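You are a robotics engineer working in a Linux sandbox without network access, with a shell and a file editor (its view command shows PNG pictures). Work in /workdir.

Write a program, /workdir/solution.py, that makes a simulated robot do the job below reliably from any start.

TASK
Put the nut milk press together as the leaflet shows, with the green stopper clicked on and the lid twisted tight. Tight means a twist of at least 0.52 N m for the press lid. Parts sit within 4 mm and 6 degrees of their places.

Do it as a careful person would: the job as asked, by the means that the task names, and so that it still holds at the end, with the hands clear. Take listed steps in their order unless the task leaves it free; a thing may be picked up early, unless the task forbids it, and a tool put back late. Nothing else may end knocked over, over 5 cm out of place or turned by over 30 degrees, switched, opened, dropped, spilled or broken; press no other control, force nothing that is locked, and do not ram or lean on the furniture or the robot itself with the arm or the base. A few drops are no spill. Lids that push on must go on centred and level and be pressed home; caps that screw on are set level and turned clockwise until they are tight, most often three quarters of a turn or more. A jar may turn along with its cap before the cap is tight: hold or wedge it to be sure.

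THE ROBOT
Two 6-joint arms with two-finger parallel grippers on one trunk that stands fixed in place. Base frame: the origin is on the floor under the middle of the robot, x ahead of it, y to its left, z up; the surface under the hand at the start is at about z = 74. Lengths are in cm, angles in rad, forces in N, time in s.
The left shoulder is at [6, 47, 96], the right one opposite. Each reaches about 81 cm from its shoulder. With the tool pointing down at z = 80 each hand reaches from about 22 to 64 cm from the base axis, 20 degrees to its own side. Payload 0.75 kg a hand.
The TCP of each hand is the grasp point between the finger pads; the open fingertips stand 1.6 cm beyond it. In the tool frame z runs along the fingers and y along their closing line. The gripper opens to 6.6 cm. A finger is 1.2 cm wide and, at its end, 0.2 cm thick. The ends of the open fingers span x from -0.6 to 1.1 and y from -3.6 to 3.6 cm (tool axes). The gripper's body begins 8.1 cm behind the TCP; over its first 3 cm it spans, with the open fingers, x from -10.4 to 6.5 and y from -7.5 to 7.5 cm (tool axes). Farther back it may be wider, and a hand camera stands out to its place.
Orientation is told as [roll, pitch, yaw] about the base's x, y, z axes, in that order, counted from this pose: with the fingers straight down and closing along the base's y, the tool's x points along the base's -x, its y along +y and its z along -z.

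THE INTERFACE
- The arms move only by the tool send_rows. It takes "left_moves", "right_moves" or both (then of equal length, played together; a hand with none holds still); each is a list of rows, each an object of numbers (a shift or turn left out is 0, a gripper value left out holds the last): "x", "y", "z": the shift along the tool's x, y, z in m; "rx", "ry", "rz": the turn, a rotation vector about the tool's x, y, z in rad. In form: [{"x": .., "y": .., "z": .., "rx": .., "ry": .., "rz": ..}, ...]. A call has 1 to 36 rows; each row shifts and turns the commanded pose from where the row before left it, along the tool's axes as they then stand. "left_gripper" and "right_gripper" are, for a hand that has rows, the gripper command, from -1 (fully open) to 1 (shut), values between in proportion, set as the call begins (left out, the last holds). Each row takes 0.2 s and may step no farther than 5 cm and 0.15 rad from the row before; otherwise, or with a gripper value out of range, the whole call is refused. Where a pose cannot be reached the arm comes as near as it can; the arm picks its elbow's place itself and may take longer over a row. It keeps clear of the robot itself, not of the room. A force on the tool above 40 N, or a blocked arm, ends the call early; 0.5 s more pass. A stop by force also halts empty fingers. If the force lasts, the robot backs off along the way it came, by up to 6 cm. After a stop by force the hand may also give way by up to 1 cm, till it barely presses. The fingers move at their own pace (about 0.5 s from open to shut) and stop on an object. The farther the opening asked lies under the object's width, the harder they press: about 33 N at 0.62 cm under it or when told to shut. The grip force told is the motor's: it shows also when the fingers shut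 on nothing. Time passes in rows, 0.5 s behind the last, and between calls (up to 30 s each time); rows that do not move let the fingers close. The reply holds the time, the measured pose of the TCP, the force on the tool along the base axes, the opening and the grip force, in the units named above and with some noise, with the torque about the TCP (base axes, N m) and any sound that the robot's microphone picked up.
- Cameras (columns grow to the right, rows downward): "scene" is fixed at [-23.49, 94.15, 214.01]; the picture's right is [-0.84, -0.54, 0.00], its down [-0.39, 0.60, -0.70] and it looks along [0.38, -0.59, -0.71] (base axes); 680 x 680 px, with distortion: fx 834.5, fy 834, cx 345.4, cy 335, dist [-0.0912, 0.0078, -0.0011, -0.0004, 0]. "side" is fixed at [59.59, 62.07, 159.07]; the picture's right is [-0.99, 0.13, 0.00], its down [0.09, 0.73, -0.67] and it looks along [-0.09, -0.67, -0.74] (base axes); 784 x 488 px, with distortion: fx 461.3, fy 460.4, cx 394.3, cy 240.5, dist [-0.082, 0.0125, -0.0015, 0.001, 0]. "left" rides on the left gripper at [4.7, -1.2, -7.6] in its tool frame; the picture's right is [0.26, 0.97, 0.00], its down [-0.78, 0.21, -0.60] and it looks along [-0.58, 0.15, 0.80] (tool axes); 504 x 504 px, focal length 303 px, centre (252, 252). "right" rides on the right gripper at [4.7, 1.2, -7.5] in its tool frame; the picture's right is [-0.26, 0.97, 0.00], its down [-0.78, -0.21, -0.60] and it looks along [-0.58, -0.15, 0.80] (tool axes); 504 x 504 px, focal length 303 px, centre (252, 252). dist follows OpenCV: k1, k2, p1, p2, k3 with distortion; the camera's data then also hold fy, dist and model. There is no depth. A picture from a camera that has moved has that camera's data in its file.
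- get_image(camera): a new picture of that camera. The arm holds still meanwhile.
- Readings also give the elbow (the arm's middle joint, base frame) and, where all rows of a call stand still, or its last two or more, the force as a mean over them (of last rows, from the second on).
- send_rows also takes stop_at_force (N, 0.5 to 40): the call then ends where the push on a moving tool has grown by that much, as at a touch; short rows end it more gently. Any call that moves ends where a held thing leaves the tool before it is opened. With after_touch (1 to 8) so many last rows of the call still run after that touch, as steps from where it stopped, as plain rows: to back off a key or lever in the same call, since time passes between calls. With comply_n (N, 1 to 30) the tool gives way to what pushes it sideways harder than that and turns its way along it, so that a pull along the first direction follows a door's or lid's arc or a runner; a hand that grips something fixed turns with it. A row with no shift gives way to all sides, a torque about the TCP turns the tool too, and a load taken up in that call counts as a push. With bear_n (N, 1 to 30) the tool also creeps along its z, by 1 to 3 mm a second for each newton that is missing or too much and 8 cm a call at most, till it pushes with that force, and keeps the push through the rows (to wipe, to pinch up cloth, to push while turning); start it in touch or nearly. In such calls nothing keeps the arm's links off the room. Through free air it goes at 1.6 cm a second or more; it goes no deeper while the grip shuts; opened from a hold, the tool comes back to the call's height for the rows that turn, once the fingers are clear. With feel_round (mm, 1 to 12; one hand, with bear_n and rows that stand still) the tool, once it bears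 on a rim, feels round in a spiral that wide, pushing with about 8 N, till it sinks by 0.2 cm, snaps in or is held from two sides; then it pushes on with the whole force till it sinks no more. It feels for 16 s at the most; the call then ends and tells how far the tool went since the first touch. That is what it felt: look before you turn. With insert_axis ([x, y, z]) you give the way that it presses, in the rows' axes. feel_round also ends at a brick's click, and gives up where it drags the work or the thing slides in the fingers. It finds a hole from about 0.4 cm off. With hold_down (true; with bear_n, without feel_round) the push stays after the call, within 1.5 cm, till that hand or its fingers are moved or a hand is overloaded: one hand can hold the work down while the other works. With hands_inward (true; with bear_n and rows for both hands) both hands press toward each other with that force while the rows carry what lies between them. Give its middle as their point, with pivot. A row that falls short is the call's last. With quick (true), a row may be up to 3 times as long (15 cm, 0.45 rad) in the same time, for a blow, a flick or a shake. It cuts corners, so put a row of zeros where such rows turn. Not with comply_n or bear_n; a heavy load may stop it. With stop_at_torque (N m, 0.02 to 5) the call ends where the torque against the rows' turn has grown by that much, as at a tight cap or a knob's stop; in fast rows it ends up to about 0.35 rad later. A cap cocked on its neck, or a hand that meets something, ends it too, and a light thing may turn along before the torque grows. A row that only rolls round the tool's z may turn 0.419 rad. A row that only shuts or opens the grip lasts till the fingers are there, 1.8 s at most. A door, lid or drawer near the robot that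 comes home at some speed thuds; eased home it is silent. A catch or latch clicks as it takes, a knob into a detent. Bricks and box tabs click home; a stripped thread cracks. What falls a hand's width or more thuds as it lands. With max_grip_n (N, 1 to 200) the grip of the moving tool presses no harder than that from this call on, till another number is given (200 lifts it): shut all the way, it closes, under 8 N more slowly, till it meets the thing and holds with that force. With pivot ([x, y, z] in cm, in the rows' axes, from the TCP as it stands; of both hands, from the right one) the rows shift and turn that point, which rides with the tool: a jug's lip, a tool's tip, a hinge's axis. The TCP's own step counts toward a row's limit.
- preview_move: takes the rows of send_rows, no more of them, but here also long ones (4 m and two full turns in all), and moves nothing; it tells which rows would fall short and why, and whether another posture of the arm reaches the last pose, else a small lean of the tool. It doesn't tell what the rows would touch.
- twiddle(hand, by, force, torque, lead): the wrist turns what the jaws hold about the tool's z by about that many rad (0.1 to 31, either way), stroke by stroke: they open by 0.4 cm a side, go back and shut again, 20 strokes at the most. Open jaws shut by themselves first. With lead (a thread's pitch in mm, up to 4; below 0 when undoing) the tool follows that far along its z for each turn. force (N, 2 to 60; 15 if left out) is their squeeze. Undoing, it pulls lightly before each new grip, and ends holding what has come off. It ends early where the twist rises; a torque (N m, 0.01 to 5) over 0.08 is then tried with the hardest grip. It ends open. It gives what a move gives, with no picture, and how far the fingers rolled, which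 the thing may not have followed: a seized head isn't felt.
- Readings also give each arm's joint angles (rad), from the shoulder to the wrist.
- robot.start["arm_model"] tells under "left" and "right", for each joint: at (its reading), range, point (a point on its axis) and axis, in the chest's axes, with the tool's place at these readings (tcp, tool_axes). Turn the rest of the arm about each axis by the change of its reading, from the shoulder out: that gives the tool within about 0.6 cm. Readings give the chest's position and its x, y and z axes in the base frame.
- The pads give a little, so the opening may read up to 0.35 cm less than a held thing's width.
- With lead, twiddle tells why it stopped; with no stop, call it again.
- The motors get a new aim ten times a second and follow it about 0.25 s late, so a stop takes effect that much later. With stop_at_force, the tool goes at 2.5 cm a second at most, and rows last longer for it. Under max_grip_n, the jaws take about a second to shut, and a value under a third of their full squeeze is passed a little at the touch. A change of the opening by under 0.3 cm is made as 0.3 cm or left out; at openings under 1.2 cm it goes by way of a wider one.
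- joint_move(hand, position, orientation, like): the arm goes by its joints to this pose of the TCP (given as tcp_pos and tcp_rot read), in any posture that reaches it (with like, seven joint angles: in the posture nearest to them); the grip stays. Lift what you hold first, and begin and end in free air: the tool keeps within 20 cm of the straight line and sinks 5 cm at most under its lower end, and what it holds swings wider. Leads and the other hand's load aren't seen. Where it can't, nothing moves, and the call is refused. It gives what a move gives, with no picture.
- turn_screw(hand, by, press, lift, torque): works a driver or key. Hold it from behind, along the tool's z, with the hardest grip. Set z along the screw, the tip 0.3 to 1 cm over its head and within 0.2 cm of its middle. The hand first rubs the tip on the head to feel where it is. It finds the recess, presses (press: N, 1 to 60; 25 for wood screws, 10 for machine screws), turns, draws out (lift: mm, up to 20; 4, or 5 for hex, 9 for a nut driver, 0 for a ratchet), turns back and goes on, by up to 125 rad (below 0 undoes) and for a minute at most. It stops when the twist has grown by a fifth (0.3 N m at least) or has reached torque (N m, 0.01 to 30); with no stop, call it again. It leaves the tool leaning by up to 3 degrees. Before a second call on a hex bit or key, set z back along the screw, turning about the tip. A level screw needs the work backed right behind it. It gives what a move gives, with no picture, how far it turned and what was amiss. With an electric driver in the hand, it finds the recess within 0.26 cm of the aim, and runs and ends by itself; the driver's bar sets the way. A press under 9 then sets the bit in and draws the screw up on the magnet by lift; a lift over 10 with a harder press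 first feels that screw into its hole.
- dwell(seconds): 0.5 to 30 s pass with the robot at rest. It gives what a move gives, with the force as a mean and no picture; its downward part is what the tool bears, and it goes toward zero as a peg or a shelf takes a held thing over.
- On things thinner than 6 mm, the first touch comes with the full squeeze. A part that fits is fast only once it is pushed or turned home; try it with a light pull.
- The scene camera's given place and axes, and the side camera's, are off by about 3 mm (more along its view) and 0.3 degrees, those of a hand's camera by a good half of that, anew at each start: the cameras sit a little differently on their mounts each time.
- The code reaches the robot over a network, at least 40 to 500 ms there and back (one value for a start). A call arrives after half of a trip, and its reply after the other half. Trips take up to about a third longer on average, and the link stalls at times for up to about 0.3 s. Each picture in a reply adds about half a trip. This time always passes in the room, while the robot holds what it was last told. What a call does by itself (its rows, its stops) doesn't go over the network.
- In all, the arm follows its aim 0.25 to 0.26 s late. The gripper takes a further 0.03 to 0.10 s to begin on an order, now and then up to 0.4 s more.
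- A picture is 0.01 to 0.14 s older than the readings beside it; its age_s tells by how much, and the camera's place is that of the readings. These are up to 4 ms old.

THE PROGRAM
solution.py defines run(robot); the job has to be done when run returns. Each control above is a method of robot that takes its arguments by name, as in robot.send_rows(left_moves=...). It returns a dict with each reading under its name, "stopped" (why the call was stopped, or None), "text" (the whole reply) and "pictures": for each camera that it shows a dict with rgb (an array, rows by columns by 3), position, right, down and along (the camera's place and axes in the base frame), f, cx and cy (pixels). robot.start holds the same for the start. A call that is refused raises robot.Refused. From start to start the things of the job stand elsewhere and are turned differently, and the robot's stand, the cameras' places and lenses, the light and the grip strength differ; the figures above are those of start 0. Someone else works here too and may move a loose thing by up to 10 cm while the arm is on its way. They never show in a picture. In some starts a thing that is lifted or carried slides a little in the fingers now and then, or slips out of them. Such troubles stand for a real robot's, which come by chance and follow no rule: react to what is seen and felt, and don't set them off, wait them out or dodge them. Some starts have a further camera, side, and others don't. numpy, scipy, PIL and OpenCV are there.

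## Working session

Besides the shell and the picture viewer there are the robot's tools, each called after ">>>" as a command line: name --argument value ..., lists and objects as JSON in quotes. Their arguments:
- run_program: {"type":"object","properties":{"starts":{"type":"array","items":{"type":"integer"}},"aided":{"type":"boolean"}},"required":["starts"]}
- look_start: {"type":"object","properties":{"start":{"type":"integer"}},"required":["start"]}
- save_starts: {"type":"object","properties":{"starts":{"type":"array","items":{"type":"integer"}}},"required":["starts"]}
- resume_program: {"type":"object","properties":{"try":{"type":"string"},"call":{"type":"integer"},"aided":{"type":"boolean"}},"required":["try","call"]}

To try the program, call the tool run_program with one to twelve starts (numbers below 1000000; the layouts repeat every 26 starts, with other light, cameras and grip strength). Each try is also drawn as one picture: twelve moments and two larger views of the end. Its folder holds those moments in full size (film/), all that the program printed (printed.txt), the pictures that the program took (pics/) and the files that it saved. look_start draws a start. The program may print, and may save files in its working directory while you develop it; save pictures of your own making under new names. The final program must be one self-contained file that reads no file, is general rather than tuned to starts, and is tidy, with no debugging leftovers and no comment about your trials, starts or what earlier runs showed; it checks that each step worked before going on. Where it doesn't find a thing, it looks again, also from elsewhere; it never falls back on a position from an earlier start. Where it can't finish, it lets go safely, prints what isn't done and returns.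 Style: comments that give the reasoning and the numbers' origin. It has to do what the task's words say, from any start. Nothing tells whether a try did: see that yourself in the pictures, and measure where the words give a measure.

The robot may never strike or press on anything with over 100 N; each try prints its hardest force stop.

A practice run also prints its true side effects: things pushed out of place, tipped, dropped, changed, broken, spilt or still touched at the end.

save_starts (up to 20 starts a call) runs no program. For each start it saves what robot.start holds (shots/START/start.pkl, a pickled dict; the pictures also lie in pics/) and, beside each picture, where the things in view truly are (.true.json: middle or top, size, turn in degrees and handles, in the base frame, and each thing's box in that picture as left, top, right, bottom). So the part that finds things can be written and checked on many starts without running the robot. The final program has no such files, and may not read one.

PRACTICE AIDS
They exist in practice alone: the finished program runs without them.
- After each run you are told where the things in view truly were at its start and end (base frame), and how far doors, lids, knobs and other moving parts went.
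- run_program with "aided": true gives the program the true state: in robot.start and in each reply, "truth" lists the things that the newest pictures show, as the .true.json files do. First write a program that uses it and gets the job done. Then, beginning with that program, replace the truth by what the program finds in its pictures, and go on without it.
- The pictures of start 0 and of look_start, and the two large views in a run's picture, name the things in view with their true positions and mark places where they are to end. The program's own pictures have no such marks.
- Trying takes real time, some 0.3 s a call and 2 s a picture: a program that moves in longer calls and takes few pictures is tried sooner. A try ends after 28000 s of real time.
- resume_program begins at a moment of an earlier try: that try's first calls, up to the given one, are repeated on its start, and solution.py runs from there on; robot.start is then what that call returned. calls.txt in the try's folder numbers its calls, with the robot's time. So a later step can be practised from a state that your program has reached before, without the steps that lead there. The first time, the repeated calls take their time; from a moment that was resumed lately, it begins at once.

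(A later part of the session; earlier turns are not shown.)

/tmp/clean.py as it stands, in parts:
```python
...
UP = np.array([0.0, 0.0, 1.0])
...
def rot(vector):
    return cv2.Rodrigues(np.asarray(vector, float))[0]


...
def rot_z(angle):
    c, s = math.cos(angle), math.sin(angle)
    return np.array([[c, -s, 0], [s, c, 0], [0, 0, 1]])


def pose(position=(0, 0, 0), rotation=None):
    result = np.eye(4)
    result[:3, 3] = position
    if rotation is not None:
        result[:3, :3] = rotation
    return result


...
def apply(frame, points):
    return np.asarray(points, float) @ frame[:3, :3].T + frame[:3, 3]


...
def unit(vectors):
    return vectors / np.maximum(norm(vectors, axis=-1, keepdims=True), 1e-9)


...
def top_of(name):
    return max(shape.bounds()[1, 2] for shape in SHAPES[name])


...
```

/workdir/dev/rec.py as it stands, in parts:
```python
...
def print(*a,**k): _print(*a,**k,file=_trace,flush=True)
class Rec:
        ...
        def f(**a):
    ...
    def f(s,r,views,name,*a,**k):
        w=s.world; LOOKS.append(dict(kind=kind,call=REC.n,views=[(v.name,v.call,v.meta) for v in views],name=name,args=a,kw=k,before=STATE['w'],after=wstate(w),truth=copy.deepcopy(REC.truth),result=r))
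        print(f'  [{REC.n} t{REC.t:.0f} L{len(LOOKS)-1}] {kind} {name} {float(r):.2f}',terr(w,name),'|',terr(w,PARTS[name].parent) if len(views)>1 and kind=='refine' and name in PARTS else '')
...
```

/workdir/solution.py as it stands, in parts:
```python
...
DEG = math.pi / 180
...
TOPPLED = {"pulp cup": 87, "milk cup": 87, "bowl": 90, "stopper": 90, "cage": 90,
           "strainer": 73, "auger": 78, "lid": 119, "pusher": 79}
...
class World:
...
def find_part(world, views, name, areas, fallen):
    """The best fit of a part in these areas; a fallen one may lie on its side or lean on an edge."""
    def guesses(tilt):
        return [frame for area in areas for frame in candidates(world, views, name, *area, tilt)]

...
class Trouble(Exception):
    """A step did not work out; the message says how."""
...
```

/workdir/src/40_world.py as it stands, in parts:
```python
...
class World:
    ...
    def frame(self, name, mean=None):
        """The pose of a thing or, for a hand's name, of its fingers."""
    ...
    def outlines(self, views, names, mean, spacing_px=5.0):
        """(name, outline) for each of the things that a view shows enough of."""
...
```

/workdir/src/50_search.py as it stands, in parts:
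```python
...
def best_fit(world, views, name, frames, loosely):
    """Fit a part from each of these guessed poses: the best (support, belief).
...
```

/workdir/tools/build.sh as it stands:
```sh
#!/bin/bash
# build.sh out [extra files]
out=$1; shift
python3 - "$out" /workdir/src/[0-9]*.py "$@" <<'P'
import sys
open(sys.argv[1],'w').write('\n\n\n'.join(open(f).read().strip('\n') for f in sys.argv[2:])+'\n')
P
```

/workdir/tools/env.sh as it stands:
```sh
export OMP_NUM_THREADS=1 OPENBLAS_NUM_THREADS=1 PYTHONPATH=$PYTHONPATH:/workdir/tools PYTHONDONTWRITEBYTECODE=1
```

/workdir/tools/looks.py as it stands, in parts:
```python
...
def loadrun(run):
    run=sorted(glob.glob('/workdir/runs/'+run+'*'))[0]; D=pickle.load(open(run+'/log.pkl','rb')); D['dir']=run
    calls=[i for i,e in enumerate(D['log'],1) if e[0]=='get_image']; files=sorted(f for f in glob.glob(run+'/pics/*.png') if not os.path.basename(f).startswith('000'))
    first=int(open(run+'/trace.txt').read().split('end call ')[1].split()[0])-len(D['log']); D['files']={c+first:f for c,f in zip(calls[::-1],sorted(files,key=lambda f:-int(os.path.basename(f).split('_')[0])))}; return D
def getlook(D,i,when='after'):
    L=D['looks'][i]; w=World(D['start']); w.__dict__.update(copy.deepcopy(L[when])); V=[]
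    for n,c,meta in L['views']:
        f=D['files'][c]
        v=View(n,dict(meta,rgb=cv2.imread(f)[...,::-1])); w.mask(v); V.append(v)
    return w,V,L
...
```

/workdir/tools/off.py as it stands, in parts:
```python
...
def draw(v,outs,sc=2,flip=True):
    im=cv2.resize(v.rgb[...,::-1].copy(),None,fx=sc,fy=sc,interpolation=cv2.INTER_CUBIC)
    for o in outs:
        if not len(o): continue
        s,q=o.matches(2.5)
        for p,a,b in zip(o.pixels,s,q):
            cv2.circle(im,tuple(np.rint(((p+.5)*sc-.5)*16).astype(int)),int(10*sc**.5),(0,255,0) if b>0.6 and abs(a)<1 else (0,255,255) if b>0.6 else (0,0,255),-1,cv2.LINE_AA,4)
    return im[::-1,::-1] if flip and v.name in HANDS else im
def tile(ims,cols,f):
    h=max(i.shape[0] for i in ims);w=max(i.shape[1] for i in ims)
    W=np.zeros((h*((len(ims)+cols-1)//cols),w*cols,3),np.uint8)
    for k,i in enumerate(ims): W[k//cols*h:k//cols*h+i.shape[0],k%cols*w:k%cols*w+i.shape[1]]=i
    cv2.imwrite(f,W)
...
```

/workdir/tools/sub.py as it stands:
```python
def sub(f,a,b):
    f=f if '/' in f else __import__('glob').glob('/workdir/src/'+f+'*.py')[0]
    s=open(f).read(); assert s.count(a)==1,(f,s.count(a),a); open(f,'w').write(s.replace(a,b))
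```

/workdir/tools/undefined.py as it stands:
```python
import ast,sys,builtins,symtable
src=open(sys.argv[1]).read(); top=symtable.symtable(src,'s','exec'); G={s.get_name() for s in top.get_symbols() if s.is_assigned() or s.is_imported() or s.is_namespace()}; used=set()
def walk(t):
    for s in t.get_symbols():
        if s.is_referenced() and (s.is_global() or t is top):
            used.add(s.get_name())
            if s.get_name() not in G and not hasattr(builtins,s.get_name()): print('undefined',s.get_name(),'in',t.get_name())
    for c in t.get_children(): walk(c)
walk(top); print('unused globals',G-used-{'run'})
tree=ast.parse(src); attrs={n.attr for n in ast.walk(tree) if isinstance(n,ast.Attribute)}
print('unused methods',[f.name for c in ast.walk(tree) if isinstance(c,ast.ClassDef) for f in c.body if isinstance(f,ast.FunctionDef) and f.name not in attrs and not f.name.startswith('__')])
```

```bash
cd /workdir && . tools/env.sh && grep -HE "search (milk cup|pulp cup|stopper).*/(8[0-9]|9[0-9]) |^LIES (milk cup|pulp cup|stopper)|^Fitting (milk cup|pulp cup|stopper)" runs/027_*/trace.txt | sed 's/runs.//; s/.trace.txt//' | cut -c1-140 | head -20
```

```text
027_start113:LIES pulp cup [41.8, 33.1, 78.2] 0 [-0. -0.  1.]
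027_start130:LIES milk cup [43.4, -49.3, 78.2] 0 [-0. -0.  1.]
027_start130:LIES stopper [54.5, 14.2, 75.5] 0 [0. 0. 1.]
027_start130:Fitting stopper no hand can get at the stopper
027_start130:LIES stopper [54.5, 14.2, 75.5] 0 [0. 0. 1.]
027_start130:Fitting stopper no hand can get at the stopper
027_start130:LIES stopper [54.5, 14.2, 75.5] 0 [0. 0. 1.]
027_start130:Fitting stopper no hand can get at the stopper
027_start132:LIES pulp cup [38.4, 37.3, 77.4] 100 [ 0.99 -0.09  0.14]
027_start132:Fitting pulp cup the left arm's move ended early (out of reach)
027_start132:Fitting pulp cup the left arm's move ended early (out of reach)
027_start132:Fitting pulp cup the left arm's move ended early (out of reach)
027_start135:LIES milk cup [43.3, -32.9, 78.2] 0 [-0. -0.  1.]
027_start135:  [94 t173 L20] search stopper 1.00 stopper: err [ 0.16 -0.32 -0.04] tilt 89.7/90 | 
027_start135:LIES stopper [54.0, 30.4, 75.3] 90 [0.02 1.   0.01]
027_start135:  [125 t233 L28] search stopper 1.00 stopper: err [-0.17 -0.59  0.2 ] tilt 99.3/90 | 
027_start135:  [180 t310 L41] search stopper 1.00 stopper: err [-0.01 -0.49  0.03] tilt 89.5/90 | 
027_start135:Fitting stopper the stopper is never where it was seen
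027_start135:  [193 t330 L42] search stopper 1.00 stopper: err [-0.01 -0.61 -0.04] tilt 91.7/90 | 
027_start135:LIES stopper [37.3, 3.4, 74.9] 90 [-0.42 -0.91 -0.03]
```

```bash
cd /workdir && . tools/env.sh && grep -E "pulp cup" runs/027_start132/trace.txt | cut -c1-130 | sed -n 7,14p; cd tools; N=$(grep -E "search pulp cup" ../runs/027_start132/trace.txt | sed -n 2p | sed -E 's/.* L([0-9]+)\].*/\1/'); echo $N; cat > flip.py <<'E'
from looks import *
D=loadrun('027_start132'); w,V,L=getlook(D,int(sys.argv[1]),'after'); n='pulp cup'; f=w.frame(n); c=apply(f,top_of(n)/2*UP)
ims=[]
for g in (f,pose(c,rot_z(math.pi))@pose(-c)@f, pose(c,rot(math.pi*unit(np.cross(UP,f[:3,2]))))@pose(-c)@f):
    s,t=best_fit(w,V,n,[g],True); print(round(s,2),t.frame(n)[:3,2],apply(t.frame(n),top_of(n)/2*UP))
    ims.append(draw(V[0],[o for k,o in t.outlines(V[:1],[n],t.mean)],.7))
tile(ims,3,'/tmp/o.png')
E
python3 flip.py $N
```

```text
  [101 t205 L24] refine pulp cup 0.52 pulp cup: err [-0.3   0.02  0.03] tilt 0.5/0 | 
  [119 t230 L25] search pulp cup 1.00 pulp cup: err [-0.22 -0.08 -0.44] tilt 82.0/100 | 
LIES pulp cup [38.4, 37.3, 77.4] 100 [ 0.99 -0.09  0.14]
 plan pulp cup: left cost 1.8 lean 75 last False
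  [123 t243 L26] refine pulp cup 0.48 pulp cup: err [-0.16  0.   -0.48] tilt 81.8/100 | 
  [126 t246 L27] refine pulp cup 0.34 pulp cup: err [-0.19 -0.04 -0.52] tilt 81.8/100 | 
  [128 t246 L28] search pulp cup 0.00 pulp cup: err [-0.19 -0.04 -0.52] tilt 81.8/100 | 
  [133 t259 L29] refine pulp cup 0.48 pulp cup: err [-0.55  0.06 -0.01] tilt 87.9/99 | 
23
0.48 [-0.    0.01  1.  ] [44.59 37.86 78.15]
0.46 [-0.    0.01  1.  ] [44.58 37.86 78.15]
0.26 [-0.01 -0.03 -1.  ] [44.09 38.23 79.07]
```

View /tmp/o.png

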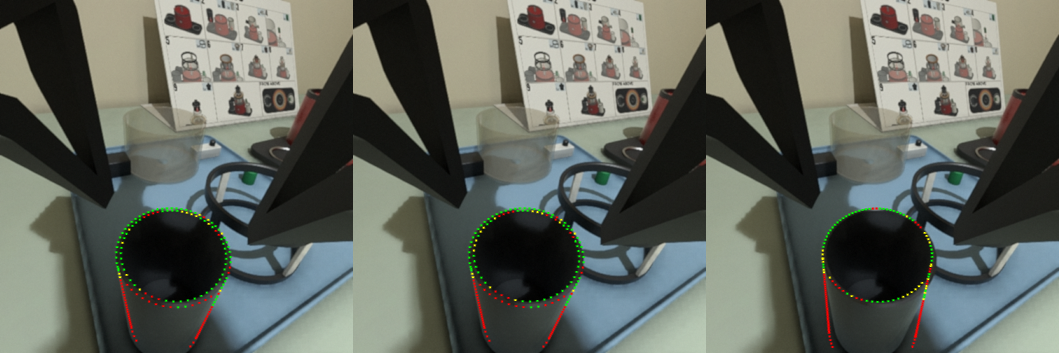

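```bash
cd /workdir && . tools/env.sh && cd tools && python3 flip.py 25
```

```text
0.46 [ 0.99 -0.09  0.15] [38.19 37.21 76.94]
0.67 [-0.97  0.18 -0.16] [38.12 37.32 77.37]
0.65 [-0.97  0.18 -0.16] [38.12 37.33 77.38]
```

```bash
cd /workdir && . tools/env.sh && cd tools && python3 - <<'E'
from sub import sub
sub('50','''        results.append(best_fit(world, views, name, frames + guesses(TOPPLED[name] * DEG), True))
''','''        results.append(best_fit(world, views, name, frames + guesses(TOPPLED[name] * DEG), True))
        # A lying cup has much the same outline either way round, so the other way is tried too.
        frame = results[-1][1].frame(name)
        middle = apply(frame, top_of(name) / 2 * UP)
        results.append(best_fit(world, views, name, [pose(middle, rot_z(math.pi)) @ pose(-middle) @ frame], True))
''')
sub('80','ATTEMPTS = 5','ATTEMPTS = 6')
sub('80','raise Trouble(f"the {name} is never where it was seen")','raise Trouble(f"the fingers get no good hold of the {name}")')
E
cat > flip.py <<'E'
from looks import *
for run,i in (('027_start132',25),('027_start135',20),('030_start263',76)):
    D=loadrun(run); w,V,L=getlook(D,i,'before'); n=L['name']; s,t=find_part(w,V,n,L['args'][0],True)
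    print(n,round(s,2),t.frame(n)[:3,2],apply(t.frame(n),top_of(n)/2*UP),L['truth'][n]['centre'],L['truth'][n]['tilt'])
E
python3 flip.py; cd ..; echo '{}' > dev/cfg.json; tools/build.sh solution.py; python3 tools/undefined.py solution.py; grep -nE "open\(|pickle|truth|TODO|debug|trial[s ]+[0-9]|start [0-9]" solution.py; grep -n "print(" solution.py | cut -c1-110; md5sum solution.py
```

```text
pulp cup 0.67 [-0.97  0.18 -0.16] [38.1  37.33 77.37] [38.4, 37.3, 77.4] 100
stopper 0.76 [0.02 1.   0.01] [54.16 30.08 75.26] [54.0, 30.4, 75.3] 90
lid 0.58 [0. 0. 1.] [39.41  0.34 77.4 ] [39.3, 0.4, 77.4] 0
unused globals set()
unused methods []
2235:                print(f"Fitting the {name}: {trouble}.")
2257:                print(f"Drawing back: {trouble}.")
2266:        print(f"Giving up: {trouble}.")
2269:    print("Not in place: " + ", ".join(missing) + "." if missing else "The press is assembled.")
4128e43a41f0cec4bb95efd88027a8a2  solution.py
```

>>> run_program --starts '[16,17,18,19,20,21,22,23,24,25]'

```text
start 16: the program ran to its end; ended at 828 s after 468 calls; force stops 0; side effects: none; picture: runs/031_start16/film.png
truly, at the start (base frame, cm): milk cup middle [41.1, -37.2, 78.2], turned -102.0 degrees; pulp cup middle [43.0, 41.4, 78.2], turned -90.0 degrees; press bowl middle [62.0, 33.0, 77.9], turned -90.0 degrees; wiper cage middle [46.0, 31.0, 77.4], turned -90.0 degrees; cone strainer middle [62.6, -26.8, 77.6], turned -102.0 degrees; auger middle [60.9, -40.2, 78.1], turned -102.0 degrees; pusher middle [51.1, -38.2, 77.7], turned -102.0 degrees; spout stopper middle [53.5, 23.5, 75.5], turned -90.0 degrees; press lid middle [49.2, -25.1, 77.8], turned -102.0 degrees; milk press motor base middle [55.5, 3.0, 80.6], turned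 -90.0 degrees; milk press fittings tray middle [53.1, -31.0, 74.5], turned -102.0 degrees
truly, at the end (base frame, cm): milk cup middle [55.6, -7.5, 79.2], turned -27.0 degrees; pulp cup middle [55.5, 13.6, 79.2], turned -120.0 degrees; press bowl middle [55.5, 3.0, 87.5], turned -91.0 degrees; wiper cage middle [55.4, 3.1, 87.5], turned -89.0 degrees; cone strainer middle [55.5, 3.1, 87.7], turned -29.0 degrees; auger middle [55.5, 3.0, 88.6], turned 29.0 degrees; pusher middle [55.4, 3.0, 96.2], turned -11.0 degrees; spout stopper middle [55.3, -5.9, 86.9], turned -135.0 degrees; press lid middle [55.5, 3.0, 93.3], turned -143.0 degrees; brown gift box lid flap middle [31.5, -58.9, 74.1], turned to 0.0 degrees (shut 90.0, open 0.0); milk press parts tray middle [53.5, 33.0, 74.5], turned -90.0 degrees; milk press fittings tray middle [53.1, -31.0, 74.5], turned -102.0 degrees; brown gift box lid middle [31.5, -68.5, 74.1], turned to 0.0 degrees (shut 90.0, open 0.0); brown gift box left lid wing middle [21.5, -68.2, 74.1], turned to 0.0 degrees (shut 90.0, open 0.0); brown gift box right lid wing middle [41.5, -68.2, 74.1], turned to 0.0 degrees (shut 90.0, open 0.0)
truly, parts that move: brown gift box lid flap turns from 90 (shut) to 0 (open) degrees: 0 at the start, 0 to 0 on the way, 0 at the end; brown gift box lid turns from 90 (shut) to 0 (open) degrees: 0 at the start, 0 to 0 on the way, 0 at the end; brown gift box left lid wing turns from 90 (shut) to 0 (open) degrees: 0 at the start, 0 to 0 on the way, 0 at the end; brown gift box right lid wing turns from 90 (shut) to 0 (open) degrees: 0 at the start, 0 to 0 on the way, 0 at the end
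The press is assembled.

start 17: the program ran to its end; ended at 881 s after 500 calls; force stops 0; side effects: none; picture: runs/031_start17/film.png
truly, at the start (base frame, cm): milk cup middle [46.5, -27.0, 78.2], turned -89.0 degrees; pulp cup middle [45.8, 51.3, 78.2], turned -85.0 degrees; press bowl middle [65.5, 44.7, 77.9], turned -85.0 degrees; wiper cage middle [49.8, 41.2, 77.4], turned -85.0 degrees; cone strainer middle [65.2, -12.1, 77.6], turned -89.0 degrees; auger middle [66.5, -25.6, 78.1], turned -89.0 degrees; pusher middle [56.5, -25.8, 77.7], turned -89.0 degrees; spout stopper middle [58.0, 34.4, 75.5], turned -85.0 degrees; press lid middle [51.7, -13.4, 77.8], turned -89.0 degrees; brown gift box left back ear middle [25.5, -68.6, 74.1], turned to 0.0 degrees (shut 90.0, open 0.0); brown gift box left side middle [25.4, -79.2, 74.1], turned to 0.0 degrees (shut 90.0, open 0.0); brown gift box back wall middle [36.5, -68.6, 74.1], turned to -0.0 degrees (shut 90.0, open 0.0); brown gift box middle [36.5, -79.2, 74.1], turned 0.0 degrees; brown gift box left lid wing middle [26.5, -58.2, 74.1], turned to 0.0 degrees (shut 90.0, open 0.0); brown gift box lid middle [36.5, -58.5, 74.1], turned to 0.0 degrees (shut 90.0, open 0.0); brown gift box front wall middle [36.5, -89.7, 74.1], turned to -0.0 degrees (shut 90.0, open 0.0)
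truly, at the end (base frame, cm): milk cup middle [60.7, 2.7, 79.2], turned -105.0 degrees; pulp cup middle [60.6, 23.3, 79.2], turned -144.0 degrees; press bowl middle [60.5, 13.1, 87.5], turned -91.0 degrees; wiper cage middle [60.5, 13.0, 87.5], turned -92.0 degrees; cone strainer middle [60.5, 13.0, 87.7], turned -133.0 degrees; auger middle [60.5, 13.0, 88.6], turned -31.0 degrees; pusher middle [60.5, 13.2, 96.2], turned -71.0 degrees; spout stopper middle [60.3, 4.2, 86.9], turned -99.0 degrees; press lid middle [60.5, 13.1, 93.3], turned -176.0 degrees; brown gift box lid flap middle [36.5, -48.9, 74.1], turned to 0.0 degrees (shut 90.0, open 0.0); brown gift box left lid wing middle [26.5, -58.2, 74.1], turned to 0.0 degrees (shut 90.0, open 0.0); brown gift box lid middle [36.5, -58.5, 74.1], turned to 0.0 degrees (shut 90.0, open 0.0); brown gift box right lid wing middle [46.5, -58.2, 74.1], turned to 0.0 degrees (shut 90.0, open 0.0); milk press parts tray middle [57.0, 43.9, 74.5], turned -85.0 degrees; brown gift box left back ear middle [25.5, -68.6, 74.1], turned to 0.0 degrees (shut 90.0, open 0.0); milk press fittings tray middle [56.8, -18.3, 74.5], turned -89.0 degrees
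truly, parts that move: brown gift box left back ear turns from 90 (shut) to 0 (open) degrees: 0 at the start, 0 to 0 on the way, 0 at the end; brown gift box left side turns from 90 (shut) to 0 (open) degrees: 0 at the start, 0 to 0 on the way, 0 at the end; brown gift box back wall turns from 90 (shut) to 0 (open) degrees: -0 at the start, -0 to -0 on the way, -0 at the end; brown gift box left lid wing turns from 90 (shut) to 0 (open) degrees: 0 at the start, 0 to 0 on the way, 0 at the end; brown gift box lid turns from 90 (shut) to 0 (open) degrees: 0 at the start, 0 to 0 on the way, 0 at the end; brown gift box front wall turns from 90 (shut) to 0 (open) degrees: -0 at the start, -0 to -0 on the way, -0 at the end; brown gift box lid flap turns from 90 (shut) to 0 (open) degrees: 0 at the start, 0 to 0 on the way, 0 at the end; brown gift box right lid wing turns from 90 (shut) to 0 (open) degrees: 0 at the start, 0 to 0 on the way, 0 at the end
The press is assembled.

start 18: the program ran to its end; ended at 891 s after 481 calls; force stops 0; side effects: none; picture: runs/031_start18/film.png
truly, at the start (base frame, cm): milk cup middle [41.1, -37.2, 78.2], turned -86.0 degrees; pulp cup middle [44.9, 42.4, 78.2], turned -89.0 degrees; press bowl middle [64.0, 34.1, 77.9], turned -89.0 degrees; wiper cage middle [48.0, 31.9, 77.4], turned -89.0 degrees; cone strainer middle [59.0, -21.4, 77.6], turned -86.0 degrees; auger middle [61.0, -34.8, 78.1], turned -86.0 degrees; pusher middle [51.0, -35.5, 77.7], turned -86.0 degrees; spout stopper middle [55.6, 24.5, 75.5], turned -89.0 degrees; press lid middle [45.6, -23.3, 77.8], turned -86.0 degrees; milk press motor base middle [55.5, 3.0, 80.6], turned -90.0 degrees; milk press fittings tray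 middle [50.9, -28.0, 74.5], turned -86.0 degrees
truly, at the end (base frame, cm): milk cup middle [55.6, -7.3, 79.2], turned 7.0 degrees; pulp cup middle [55.5, 13.5, 79.2], turned -149.0 degrees; press bowl middle [55.5, 3.0, 87.5], turned -91.0 degrees; wiper cage middle [55.4, 3.0, 87.5], turned -92.0 degrees; cone strainer middle [55.6, 3.0, 87.7], turned -28.0 degrees; auger middle [55.5, 3.0, 88.6], turned -87.0 degrees; pusher middle [55.5, 3.1, 96.2], turned 8.0 degrees; spout stopper middle [55.4, -5.9, 86.9], turned -136.0 degrees; press lid middle [55.5, 3.0, 93.3], turned -129.0 degrees; brown gift box lid flap middle [31.5, -58.9, 74.1], turned to 0.0 degrees (shut 90.0, open 0.0); milk press fittings tray middle [50.9, -28.0, 74.5], turned -86.0 degrees; milk press parts tray middle [55.5, 34.0, 74.5], turned -89.0 degrees; brown gift box lid middle [31.5, -68.5, 74.1], turned to 0.0 degrees (shut 90.0, open 0.0); brown gift box left lid wing middle [21.5, -68.2, 74.1], turned to 0.0 degrees (shut 90.0, open 0.0)
truly, parts that move: brown gift box lid flap turns from 90 (shut) to 0 (open) degrees: 0 at the start, 0 to 0 on the way, 0 at the end; brown gift box lid turns from 90 (shut) to 0 (open) degrees: 0 at the start, 0 to 0 on the way, 0 at the end; brown gift box left lid wing turns from 90 (shut) to 0 (open) degrees: 0 at the start, 0 to 0 on the way, 0 at the end; brown gift box right lid wing turns from 90 (shut) to 0 (open) degrees: 0 at the start, 0 to 0 on the way, 0 at the end
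Fitting the bowl: the left arm's move ended early (stopped in row 3 (left hand): the held thing left the tool; the commanded pose is now the measured one).
The press is assembled.

start 19: the program ran to its end; ended at 854 s after 468 calls; force stops 0; side effects: none; picture: runs/031_start19/film.png
truly, at the start (base frame, cm): milk cup middle [43.9, -38.6, 78.2], turned -91.0 degrees; pulp cup middle [42.9, 41.6, 78.2], turned -86.0 degrees; press bowl middle [62.5, 34.3, 77.9], turned -86.0 degrees; wiper cage middle [46.6, 31.3, 77.4], turned -86.0 degrees; cone strainer middle [63.1, -24.3, 77.6], turned -91.0 degrees; auger middle [63.9, -37.8, 78.1], turned -91.0 degrees; pusher middle [53.9, -37.7, 77.7], turned -91.0 degrees; spout stopper middle [54.6, 24.3, 75.5], turned -86.0 degrees; press lid middle [49.6, -25.1, 77.8], turned -91.0 degrees; milk press motor base middle [55.5, 3.0, 80.6], turned -90.0 degrees; milk press fittings tray middle [54.5, -30.2, 74.5], turned -91.0 degrees; milk press parts tray middle [54.0, 33.8, 74.5], turned -86.0 degrees; brown gift box lid flap middle [31.5, -58.9, 74.1], turned to 0.0 degrees (shut 90.0, open 0.0)
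truly, at the end (base frame, cm): milk cup middle [55.5, -7.5, 79.2], turned -76.0 degrees; pulp cup middle [55.6, 13.4, 79.2], turned -115.0 degrees; press bowl middle [55.5, 3.1, 87.5], turned -91.0 degrees; wiper cage middle [55.4, 3.1, 87.5], turned -92.0 degrees; cone strainer middle [55.5, 3.1, 87.7], turned -107.0 degrees; auger middle [55.5, 3.0, 88.6], turned 29.0 degrees; pusher middle [55.6, 3.1, 96.2], turned -2.0 degrees; spout stopper middle [55.3, -5.8, 86.9], turned -136.0 degrees; press lid middle [55.5, 3.1, 93.3], turned -131.0 degrees; brown gift box lid flap middle [31.5, -58.9, 74.1], turned to 0.0 degrees (shut 90.0, open 0.0); milk press parts tray middle [54.0, 33.8, 74.5], turned -86.0 degrees; milk press fittings tray middle [54.5, -30.2, 74.5], turned -91.0 degrees; brown gift box lid middle [31.5, -68.5, 74.1], turned to 0.0 degrees (shut 90.0, open 0.0); brown gift box left lid wing middle [21.5, -68.2, 74.1], turned to 0.0 degrees (shut 90.0, open 0.0); brown gift box right lid wing middle [41.5, -68.2, 74.1], turned to 0.0 degrees (shut 90.0, open 0.0)
truly, parts that move: brown gift box lid flap turns from 90 (shut) to 0 (open) degrees: 0 at the start, 0 to 0 on the way, 0 at the end; brown gift box lid turns from 90 (shut) to 0 (open) degrees: 0 at the start, 0 to 0 on the way, 0 at the end; brown gift box left lid wing turns from 90 (shut) to 0 (open) degrees: 0 at the start, 0 to 0 on the way, 0 at the end; brown gift box right lid wing turns from 90 (shut) to 0 (open) degrees: 0 at the start, 0 to 0 on the way, 0 at the end
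The press is assembled.

start 20: the program ran to its end; ended at 857 s after 478 calls; force stops 0; side effects: none; picture: runs/031_start20/film.png
truly, at the start (base frame, cm): milk cup middle [41.2, -30.7, 78.2], turned -102.0 degrees; pulp cup middle [42.0, 46.5, 78.2], turned -87.0 degrees; press bowl middle [61.5, 39.1, 77.9], turned -87.0 degrees; wiper cage middle [45.6, 36.2, 77.4], turned -87.0 degrees; cone strainer middle [62.8, -20.5, 77.6], turned -102.0 degrees; auger middle [61.0, -33.9, 78.1], turned -102.0 degrees; pusher middle [51.2, -31.8, 77.7], turned -102.0 degrees; spout stopper middle [53.5, 29.1, 75.5], turned -87.0 degrees; press lid middle [49.4, -18.6, 77.8], turned -102.0 degrees; milk press fittings tray middle [53.3, -24.6, 74.5], turned -102.0 degrees; milk press motor base middle [55.5, 8.0, 80.6], turned -90.0 degrees; brown gift box lid flap middle [31.5, -53.9, 74.1], turned to 0.0 degrees (shut 90.0, open 0.0)
truly, at the end (base frame, cm): milk cup middle [55.7, -2.5, 79.2], turned -118.0 degrees; pulp cup middle [55.6, 18.3, 79.2], turned -147.0 degrees; press bowl middle [55.5, 8.1, 87.5], turned -91.0 degrees; wiper cage middle [55.5, 8.1, 87.5], turned -87.0 degrees; cone strainer middle [55.6, 8.1, 87.7], turned -120.0 degrees; auger middle [55.5, 8.0, 88.6], turned -31.0 degrees; pusher middle [55.5, 8.1, 96.2], turned -12.0 degrees; spout stopper middle [55.3, -0.8, 86.9], turned -176.0 degrees; press lid middle [55.5, 8.1, 93.3], turned -157.0 degrees; brown gift box lid flap middle [31.5, -53.9, 74.1], turned to 0.0 degrees (shut 90.0, open 0.0); milk press parts tray middle [53.0, 38.6, 74.5], turned -87.0 degrees; brown gift box lid middle [31.5, -63.5, 74.1], turned to 0.0 degrees (shut 90.0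, open 0.0); milk press fittings tray middle [53.3, -24.6, 74.5], turned -102.0 degrees; brown gift box left lid wing middle [21.5, -63.2, 74.1], turned to 0.0 degrees (shut 90.0, open 0.0); brown gift box right lid wing middle [41.5, -63.2, 74.1], turned to 0.0 degrees (shut 90.0, open 0.0); milk press motor base middle [55.5, 8.0, 80.6], turned -90.0 degrees
truly, parts that move: brown gift box lid flap turns from 90 (shut) to 0 (open) degrees: 0 at the start, 0 to 0 on the way, 0 at the end; brown gift box lid turns from 90 (shut) to 0 (open) degrees: 0 at the start, 0 to 0 on the way, 0 at the end; brown gift box left lid wing turns from 90 (shut) to 0 (open) degrees: 0 at the start, 0 to 0 on the way, 0 at the end; brown gift box right lid wing turns from 90 (shut) to 0 (open) degrees: 0 at the start, 0 to 0 on the way, 0 at the end
The press is assembled.

start 21: the program ran to its end; ended at 893 s after 479 calls; force stops 0; side effects: none; picture: runs/031_start21/film.png
truly, at the start (base frame, cm): milk cup middle [43.6, -37.8, 78.2], turned -90.0 degrees; pulp cup middle [44.7, 42.4, 78.2], turned -91.0 degrees; press bowl middle [63.6, 33.6, 77.9], turned -91.0 degrees; wiper cage middle [47.5, 31.9, 77.4], turned -91.0 degrees; cone strainer middle [62.6, -23.4, 77.6], turned -90.0 degrees; auger middle [63.6, -36.9, 78.1], turned -90.0 degrees; pusher middle [53.6, -36.8, 77.7], turned -90.0 degrees; spout stopper middle [54.9, 24.3, 75.5], turned -91.0 degrees; press lid middle [49.1, -24.3, 77.8], turned -90.0 degrees; milk press motor base middle [55.5, 3.0, 80.6], turned -90.0 degrees; milk press fittings tray middle [54.1, -29.3, 74.5], turned -90.0 degrees; milk press parts tray middle [55.1, 33.8, 74.5], turned -91.0 degrees
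truly, at the end (base frame, cm): milk cup middle [55.7, -7.3, 79.2], turned -75.0 degrees; pulp cup middle [55.6, 13.4, 79.2], turned -152.0 degrees; press bowl middle [55.5, 3.0, 87.5], turned -91.0 degrees; wiper cage middle [55.6, 3.0, 87.5], turned -91.0 degrees; cone strainer middle [55.5, 3.0, 87.7], turned -103.0 degrees; auger middle [55.5, 3.0, 88.6], turned -91.0 degrees; pusher middle [55.5, 3.1, 96.2], turned -4.0 degrees; spout stopper middle [55.3, -5.9, 86.9], turned -153.0 degrees; press lid middle [55.5, 3.0, 93.3], turned 143.0 degrees; brown gift box lid flap middle [31.5, -58.9, 74.1], turned to 0.0 degrees (shut 90.0, open 0.0); milk press fittings tray middle [54.1, -29.3, 74.5], turned -90.0 degrees; milk press parts tray middle [55.1, 33.8, 74.5], turned -91.0 degrees; brown gift box lid middle [31.5, -68.5, 74.1], turned to 0.0 degrees (shut 90.0, open 0.0); brown gift box left lid wing middle [21.5, -68.2, 74.1], turned to 0.0 degrees (shut 90.0, open 0.0); brown gift box right lid wing middle [41.5, -68.2, 74.1], turned to 0.0 degrees (shut 90.0, open 0.0)
truly, parts that move: brown gift box lid flap turns from 90 (shut) to 0 (open) degrees: 0 at the start, 0 to 0 on the way, 0 at the end; brown gift box lid turns from 90 (shut) to 0 (open) degrees: 0 at the start, 0 to 0 on the way, 0 at the end; brown gift box left lid wing turns from 90 (shut) to 0 (open) degrees: 0 at the start, 0 to 0 on the way, 0 at the end; brown gift box right lid wing turns from 90 (shut) to 0 (open) degrees: 0 at the start, 0 to 0 on the way, 0 at the end
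Fitting the bowl: the bowl does not sit as it should.
The press is assembled.

start 22: the program ran to its end; ended at 713 s after 428 calls; force stops 0; side effects: none; picture: runs/031_start22/film.png
truly, at the start (base frame, cm): milk cup middle [42.5, -43.0, 78.2], turned -94.0 degrees; pulp cup middle [43.8, 37.0, 78.2], turned -92.0 degrees; press bowl middle [62.5, 27.8, 77.9], turned -92.0 degrees; wiper cage middle [46.5, 26.4, 77.4], turned -92.0 degrees; cone strainer middle [62.5, -30.0, 77.6], turned -94.0 degrees; auger middle [62.5, -43.6, 78.1], turned -94.0 degrees; pusher middle [52.5, -42.8, 77.7], turned -94.0 degrees; spout stopper middle [53.7, 18.6, 75.5], turned -92.0 degrees; press lid middle [49.0, -30.0, 77.8], turned -94.0 degrees; milk press motor base middle [55.5, -2.0, 80.6], turned -90.0 degrees; milk press fittings tray middle [53.6, -35.4, 74.5], turned -94.0 degrees
truly, at the end (base frame, cm): milk cup middle [55.6, -12.4, 79.2], turned -51.0 degrees; pulp cup middle [55.4, 8.5, 79.2], turned -107.0 degrees; press bowl middle [55.5, -2.1, 87.5], turned -91.0 degrees; wiper cage middle [55.4, -2.1, 87.5], turned -91.0 degrees; cone strainer middle [55.6, -2.0, 87.7], turned -21.0 degrees; auger middle [55.5, -2.0, 88.6], turned -31.0 degrees; pusher middle [55.5, -2.0, 96.2], turned -19.0 degrees; spout stopper middle [55.3, -11.0, 86.9], turned -153.0 degrees; press lid middle [55.5, -2.1, 93.3], turned -150.0 degrees; milk press fittings tray middle [53.6, -35.4, 74.5], turned -94.0 degrees; milk press parts tray middle [54.1, 28.1, 74.5], turned -92.0 degrees; brown gift box lid flap middle [31.5, -63.9, 74.1], turned to 0.0 degrees (shut 90.0, open 0.0)
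truly, parts that move: brown gift box lid flap turns from 90 (shut) to 0 (open) degrees: 0 at the start, 0 to 0 on the way, 0 at the end; brown gift box lid turns from 90 (shut) to 0 (open) degrees: 0 at the start, 0 to 0 on the way, 0 at the end; brown gift box right lid wing turns from 90 (shut) to 0 (open) degrees: 0 at the start, 0 to 0 on the way, 0 at the end; brown gift box left lid wing turns from 90 (shut) to 0 (open) degrees: 0 at the start, 0 to 0 on the way, 0 at the end
The press is assembled.

start 23: the program ran to its end; ended at 841 s after 492 calls; force stops 0; side effects: none; picture: runs/031_start23/film.png
truly, at the start (base frame, cm): milk cup middle [42.8, -39.5, 78.2], turned -95.0 degrees; pulp cup middle [42.0, 40.9, 78.2], turned -89.0 degrees; press bowl middle [61.2, 32.8, 77.9], turned -89.0 degrees; wiper cage middle [45.2, 30.5, 77.4], turned -89.0 degrees; cone strainer middle [63.0, -26.7, 77.6], turned -95.0 degrees; auger middle [62.8, -40.3, 78.1], turned -95.0 degrees; pusher middle [52.9, -39.4, 77.7], turned -95.0 degrees; spout stopper middle [52.9, 23.2, 75.5], turned -89.0 degrees; press lid middle [49.5, -26.6, 77.8], turned -95.0 degrees; milk press motor base middle [55.5, 3.0, 80.6], turned -90.0 degrees; milk press fittings tray middle [54.0, -32.0, 74.5], turned -95.0 degrees; milk press parts tray middle [52.7, 32.7, 74.5], turned -89.0 degrees; brown gift box lid flap middle [31.5, -58.9, 74.1], turned to 0.0 degrees (shut 90.0, open 0.0)
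truly, at the end (base frame, cm): milk cup middle [55.7, -7.3, 79.2], turned -95.0 degrees; pulp cup middle [55.6, 13.5, 79.2], turned -119.0 degrees; press bowl middle [55.5, 3.1, 87.5], turned -91.0 degrees; wiper cage middle [55.6, 3.1, 87.5], turned -90.0 degrees; cone strainer middle [55.6, 3.2, 87.7], turned -25.0 degrees; auger middle [55.5, 3.0, 88.6], turned 29.0 degrees; pusher middle [55.5, 3.0, 96.2], turned -5.0 degrees; spout stopper middle [55.3, -5.8, 86.9], turned -134.0 degrees; press lid middle [55.5, 3.1, 93.3], turned -135.0 degrees; brown gift box lid flap middle [31.5, -58.9, 74.1], turned to 0.0 degrees (shut 90.0, open 0.0); milk press parts tray middle [52.7, 32.7, 74.5], turned -89.0 degrees; milk press fittings tray middle [54.0, -32.0, 74.5], turned -95.0 degrees; brown gift box lid middle [31.5, -68.5, 74.1], turned to 0.0 degrees (shut 90.0, open 0.0); brown gift box left lid wing middle [21.5, -68.2, 74.1], turned to 0.0 degrees (shut 90.0, open 0.0); brown gift box right lid wing middle [41.5, -68.2, 74.1], turned to 0.0 degrees (shut 90.0, open 0.0)
truly, parts that move: brown gift box lid flap turns from 90 (shut) to 0 (open) degrees: 0 at the start, 0 to 0 on the way, 0 at the end; brown gift box lid turns from 90 (shut) to 0 (open) degrees: 0 at the start, 0 to 0 on the way, 0 at the end; brown gift box left lid wing turns from 90 (shut) to 0 (open) degrees: 0 at the start, 0 to 0 on the way, 0 at the end; brown gift box right lid wing turns from 90 (shut) to 0 (open) degrees: 0 at the start, 0 to 0 on the way, 0 at the end; brown gift box right back ear turns from 90 (shut) to 0 (open) degrees: 0 at the start, 0 to 0 on the way, 0 at the end
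The press is assembled.

start 24: the program ran to its end; ended at 820 s after 478 calls; force stops 0; side effects: none; picture: runs/031_start24/film.png
truly, at the start (base frame, cm): milk cup middle [40.6, -26.5, 78.2], turned -101.0 degrees; pulp cup middle [42.6, 52.7, 78.2], turned -92.0 degrees; press bowl middle [61.4, 43.6, 77.9], turned -92.0 degrees; wiper cage middle [45.3, 42.1, 77.4], turned -92.0 degrees; cone strainer middle [62.1, -16.0, 77.6], turned -101.0 degrees; auger middle [60.4, -29.4, 78.1], turned -101.0 degrees; pusher middle [50.6, -27.5, 77.7], turned -101.0 degrees; spout stopper middle [52.6, 34.4, 75.5], turned -92.0 degrees; press lid middle [48.6, -14.3, 77.8], turned -101.0 degrees; milk press motor base middle [55.5, 13.0, 80.6], turned -90.0 degrees; milk press fittings tray middle [52.5, -20.2, 74.5], turned -101.0 degrees
truly, at the end (base frame, cm): milk cup middle [55.6, 2.7, 79.2], turned -57.0 degrees; pulp cup middle [55.6, 23.5, 79.2], turned -163.0 degrees; press bowl middle [55.5, 13.1, 87.5], turned -91.0 degrees; wiper cage middle [55.4, 13.2, 87.5], turned -95.0 degrees; cone strainer middle [55.6, 13.2, 87.7], turned -106.0 degrees; auger middle [55.5, 13.0, 88.6], turned -92.0 degrees; pusher middle [55.6, 13.1, 96.2], turned -23.0 degrees; spout stopper middle [55.3, 4.2, 86.9], turned -180.0 degrees; press lid middle [55.5, 13.1, 93.3], turned -157.0 degrees; brown gift box lid flap middle [31.5, -48.9, 74.1], turned to 0.0 degrees (shut 90.0, open 0.0); brown gift box lid middle [31.5, -58.5, 74.1], turned to 0.0 degrees (shut 90.0, open 0.0); brown gift box right lid wing middle [41.5, -58.2, 74.1], turned to 0.0 degrees (shut 90.0, open 0.0); milk press parts tray middle [52.9, 43.9, 74.5],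 turned -92.0 degrees; milk press fittings tray middle [52.5, -20.2, 74.5], turned -101.0 degrees; brown gift box left back ear middle [20.5, -68.6, 74.1], turned to 0.0 degrees (shut 90.0, open 0.0); milk press motor base middle [55.5, 13.0, 80.6], turned -90.0 degrees
truly, parts that move: brown gift box lid flap turns from 90 (shut) to 0 (open) degrees: 0 at the start, 0 to 0 on the way, 0 at the end; brown gift box lid turns from 90 (shut) to 0 (open) degrees: 0 at the start, 0 to 0 on the way, 0 at the end; brown gift box right lid wing turns from 90 (shut) to 0 (open) degrees: 0 at the start, 0 to 0 on the way, 0 at the end; brown gift box back wall turns from 90 (shut) to 0 (open) degrees: -0 at the start, -0 to -0 on the way, -0 at the end; brown gift box right back ear turns from 90 (shut) to 0 (open) degrees: 0 at the start, 0 to 0 on the way, 0 at the end; brown gift box left lid wing turns from 90 (shut) to 0 (open) degrees: 0 at the start, 0 to 0 on the way, 0 at the end; brown gift box left back ear turns from 90 (shut) to 0 (open) degrees: 0 at the start, 0 to 0 on the way, 0 at the end
The press is assembled.

start 25: the program ran to its end; ended at 757 s after 442 calls; force stops 0; side effects: none; picture: runs/031_start25/film.png
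truly, at the start (base frame, cm): milk cup middle [44.9, -41.0, 78.2], turned -79.0 degrees; pulp cup middle [45.0, 43.2, 78.2], turned -95.0 degrees; press bowl middle [63.2, 33.0, 77.9], turned -95.0 degrees; wiper cage middle [47.0, 32.5, 77.4], turned -95.0 degrees; cone strainer middle [60.8, -23.2, 77.6], turned -79.0 degrees; auger middle [64.3, -36.3, 78.1], turned -79.0 degrees; pusher middle [54.5, -38.1, 77.7], turned -79.0 degrees; spout stopper middle [53.8, 24.3, 75.5], turned -95.0 degrees; press lid middle [47.7, -26.7, 77.8], turned -79.0 degrees; milk press motor base middle [55.5, 3.0, 80.6], turned -90.0 degrees; milk press fittings tray middle [53.6, -30.7, 74.5], turned -79.0 degrees
truly, at the end (base frame, cm): milk cup middle [55.6, -7.4, 79.2], turned -80.0 degrees; pulp cup middle [55.6, 13.4, 79.2], turned -161.0 degrees; press bowl middle [55.5, 3.0, 87.5], turned -91.0 degrees; wiper cage middle [55.5, 3.1, 87.5], turned -92.0 degrees; cone strainer middle [55.5, 3.1, 87.7], turned -22.0 degrees; auger middle [55.5, 3.0, 88.6], turned -91.0 degrees; pusher middle [55.5, 2.9, 96.2], turned 11.0 degrees; spout stopper middle [55.3, -5.9, 86.9], turned -126.0 degrees; press lid middle [55.5, 3.0, 93.3], turned 148.0 degrees; brown gift box lid flap middle [31.5, -58.9, 74.1], turned to 0.0 degrees (shut 90.0, open 0.0); milk press fittings tray middle [53.6, -30.7, 74.5], turned -79.0 degrees; milk press parts tray middle [54.7, 33.8, 74.5], turned -95.0 degrees; brown gift box lid middle [31.5, -68.5, 74.1], turned to 0.0 degrees (shut 90.0, open 0.0); brown gift box left lid wing middle [21.5, -68.2, 74.1], turned to 0.0 degrees (shut 90.0, open 0.0); brown gift box right lid wing middle [41.5, -68.2, 74.1], turned to 0.0 degrees (shut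 90.0, open 0.0)
truly, parts that move: brown gift box lid flap turns from 90 (shut) to 0 (open) degrees: 0 at the start, 0 to 0 on the way, 0 at the end; brown gift box lid turns from 90 (shut) to 0 (open) degrees: 0 at the start, 0 to 0 on the way, 0 at the end; brown gift box left lid wing turns from 90 (shut) to 0 (open) degrees: 0 at the start, 0 to 0 on the way, 0 at the end; brown gift box right lid wing turns from 90 (shut) to 0 (open) degrees: 0 at the start, 0 to 0 on the way, 0 at the end
The press is assembled.
```

```bash
cd /workdir && cp solution.py dev/fallback_031.py && . tools/env.sh && python3 - <<'E'
import cv2,glob,numpy as np,os
ims=[]
for s in range(16,26):
    f=max(glob.glob(f'runs/031_start{s}/pics/*_right.png'),key=lambda p:int(os.path.basename(p).split('_')[0]))
    im=cv2.resize(cv2.imread(f)[::-1,::-1],(250,250),interpolation=cv2.INTER_AREA)
    cv2.putText(im,str(s),(5,20),0,.7,(0,255,255),2); ims.append(im)
cv2.imwrite('/tmp/ends.png',np.vstack([np.hstack(ims[:5]),np.hstack(ims[5:])]))
E
```

```text
(no output)
```

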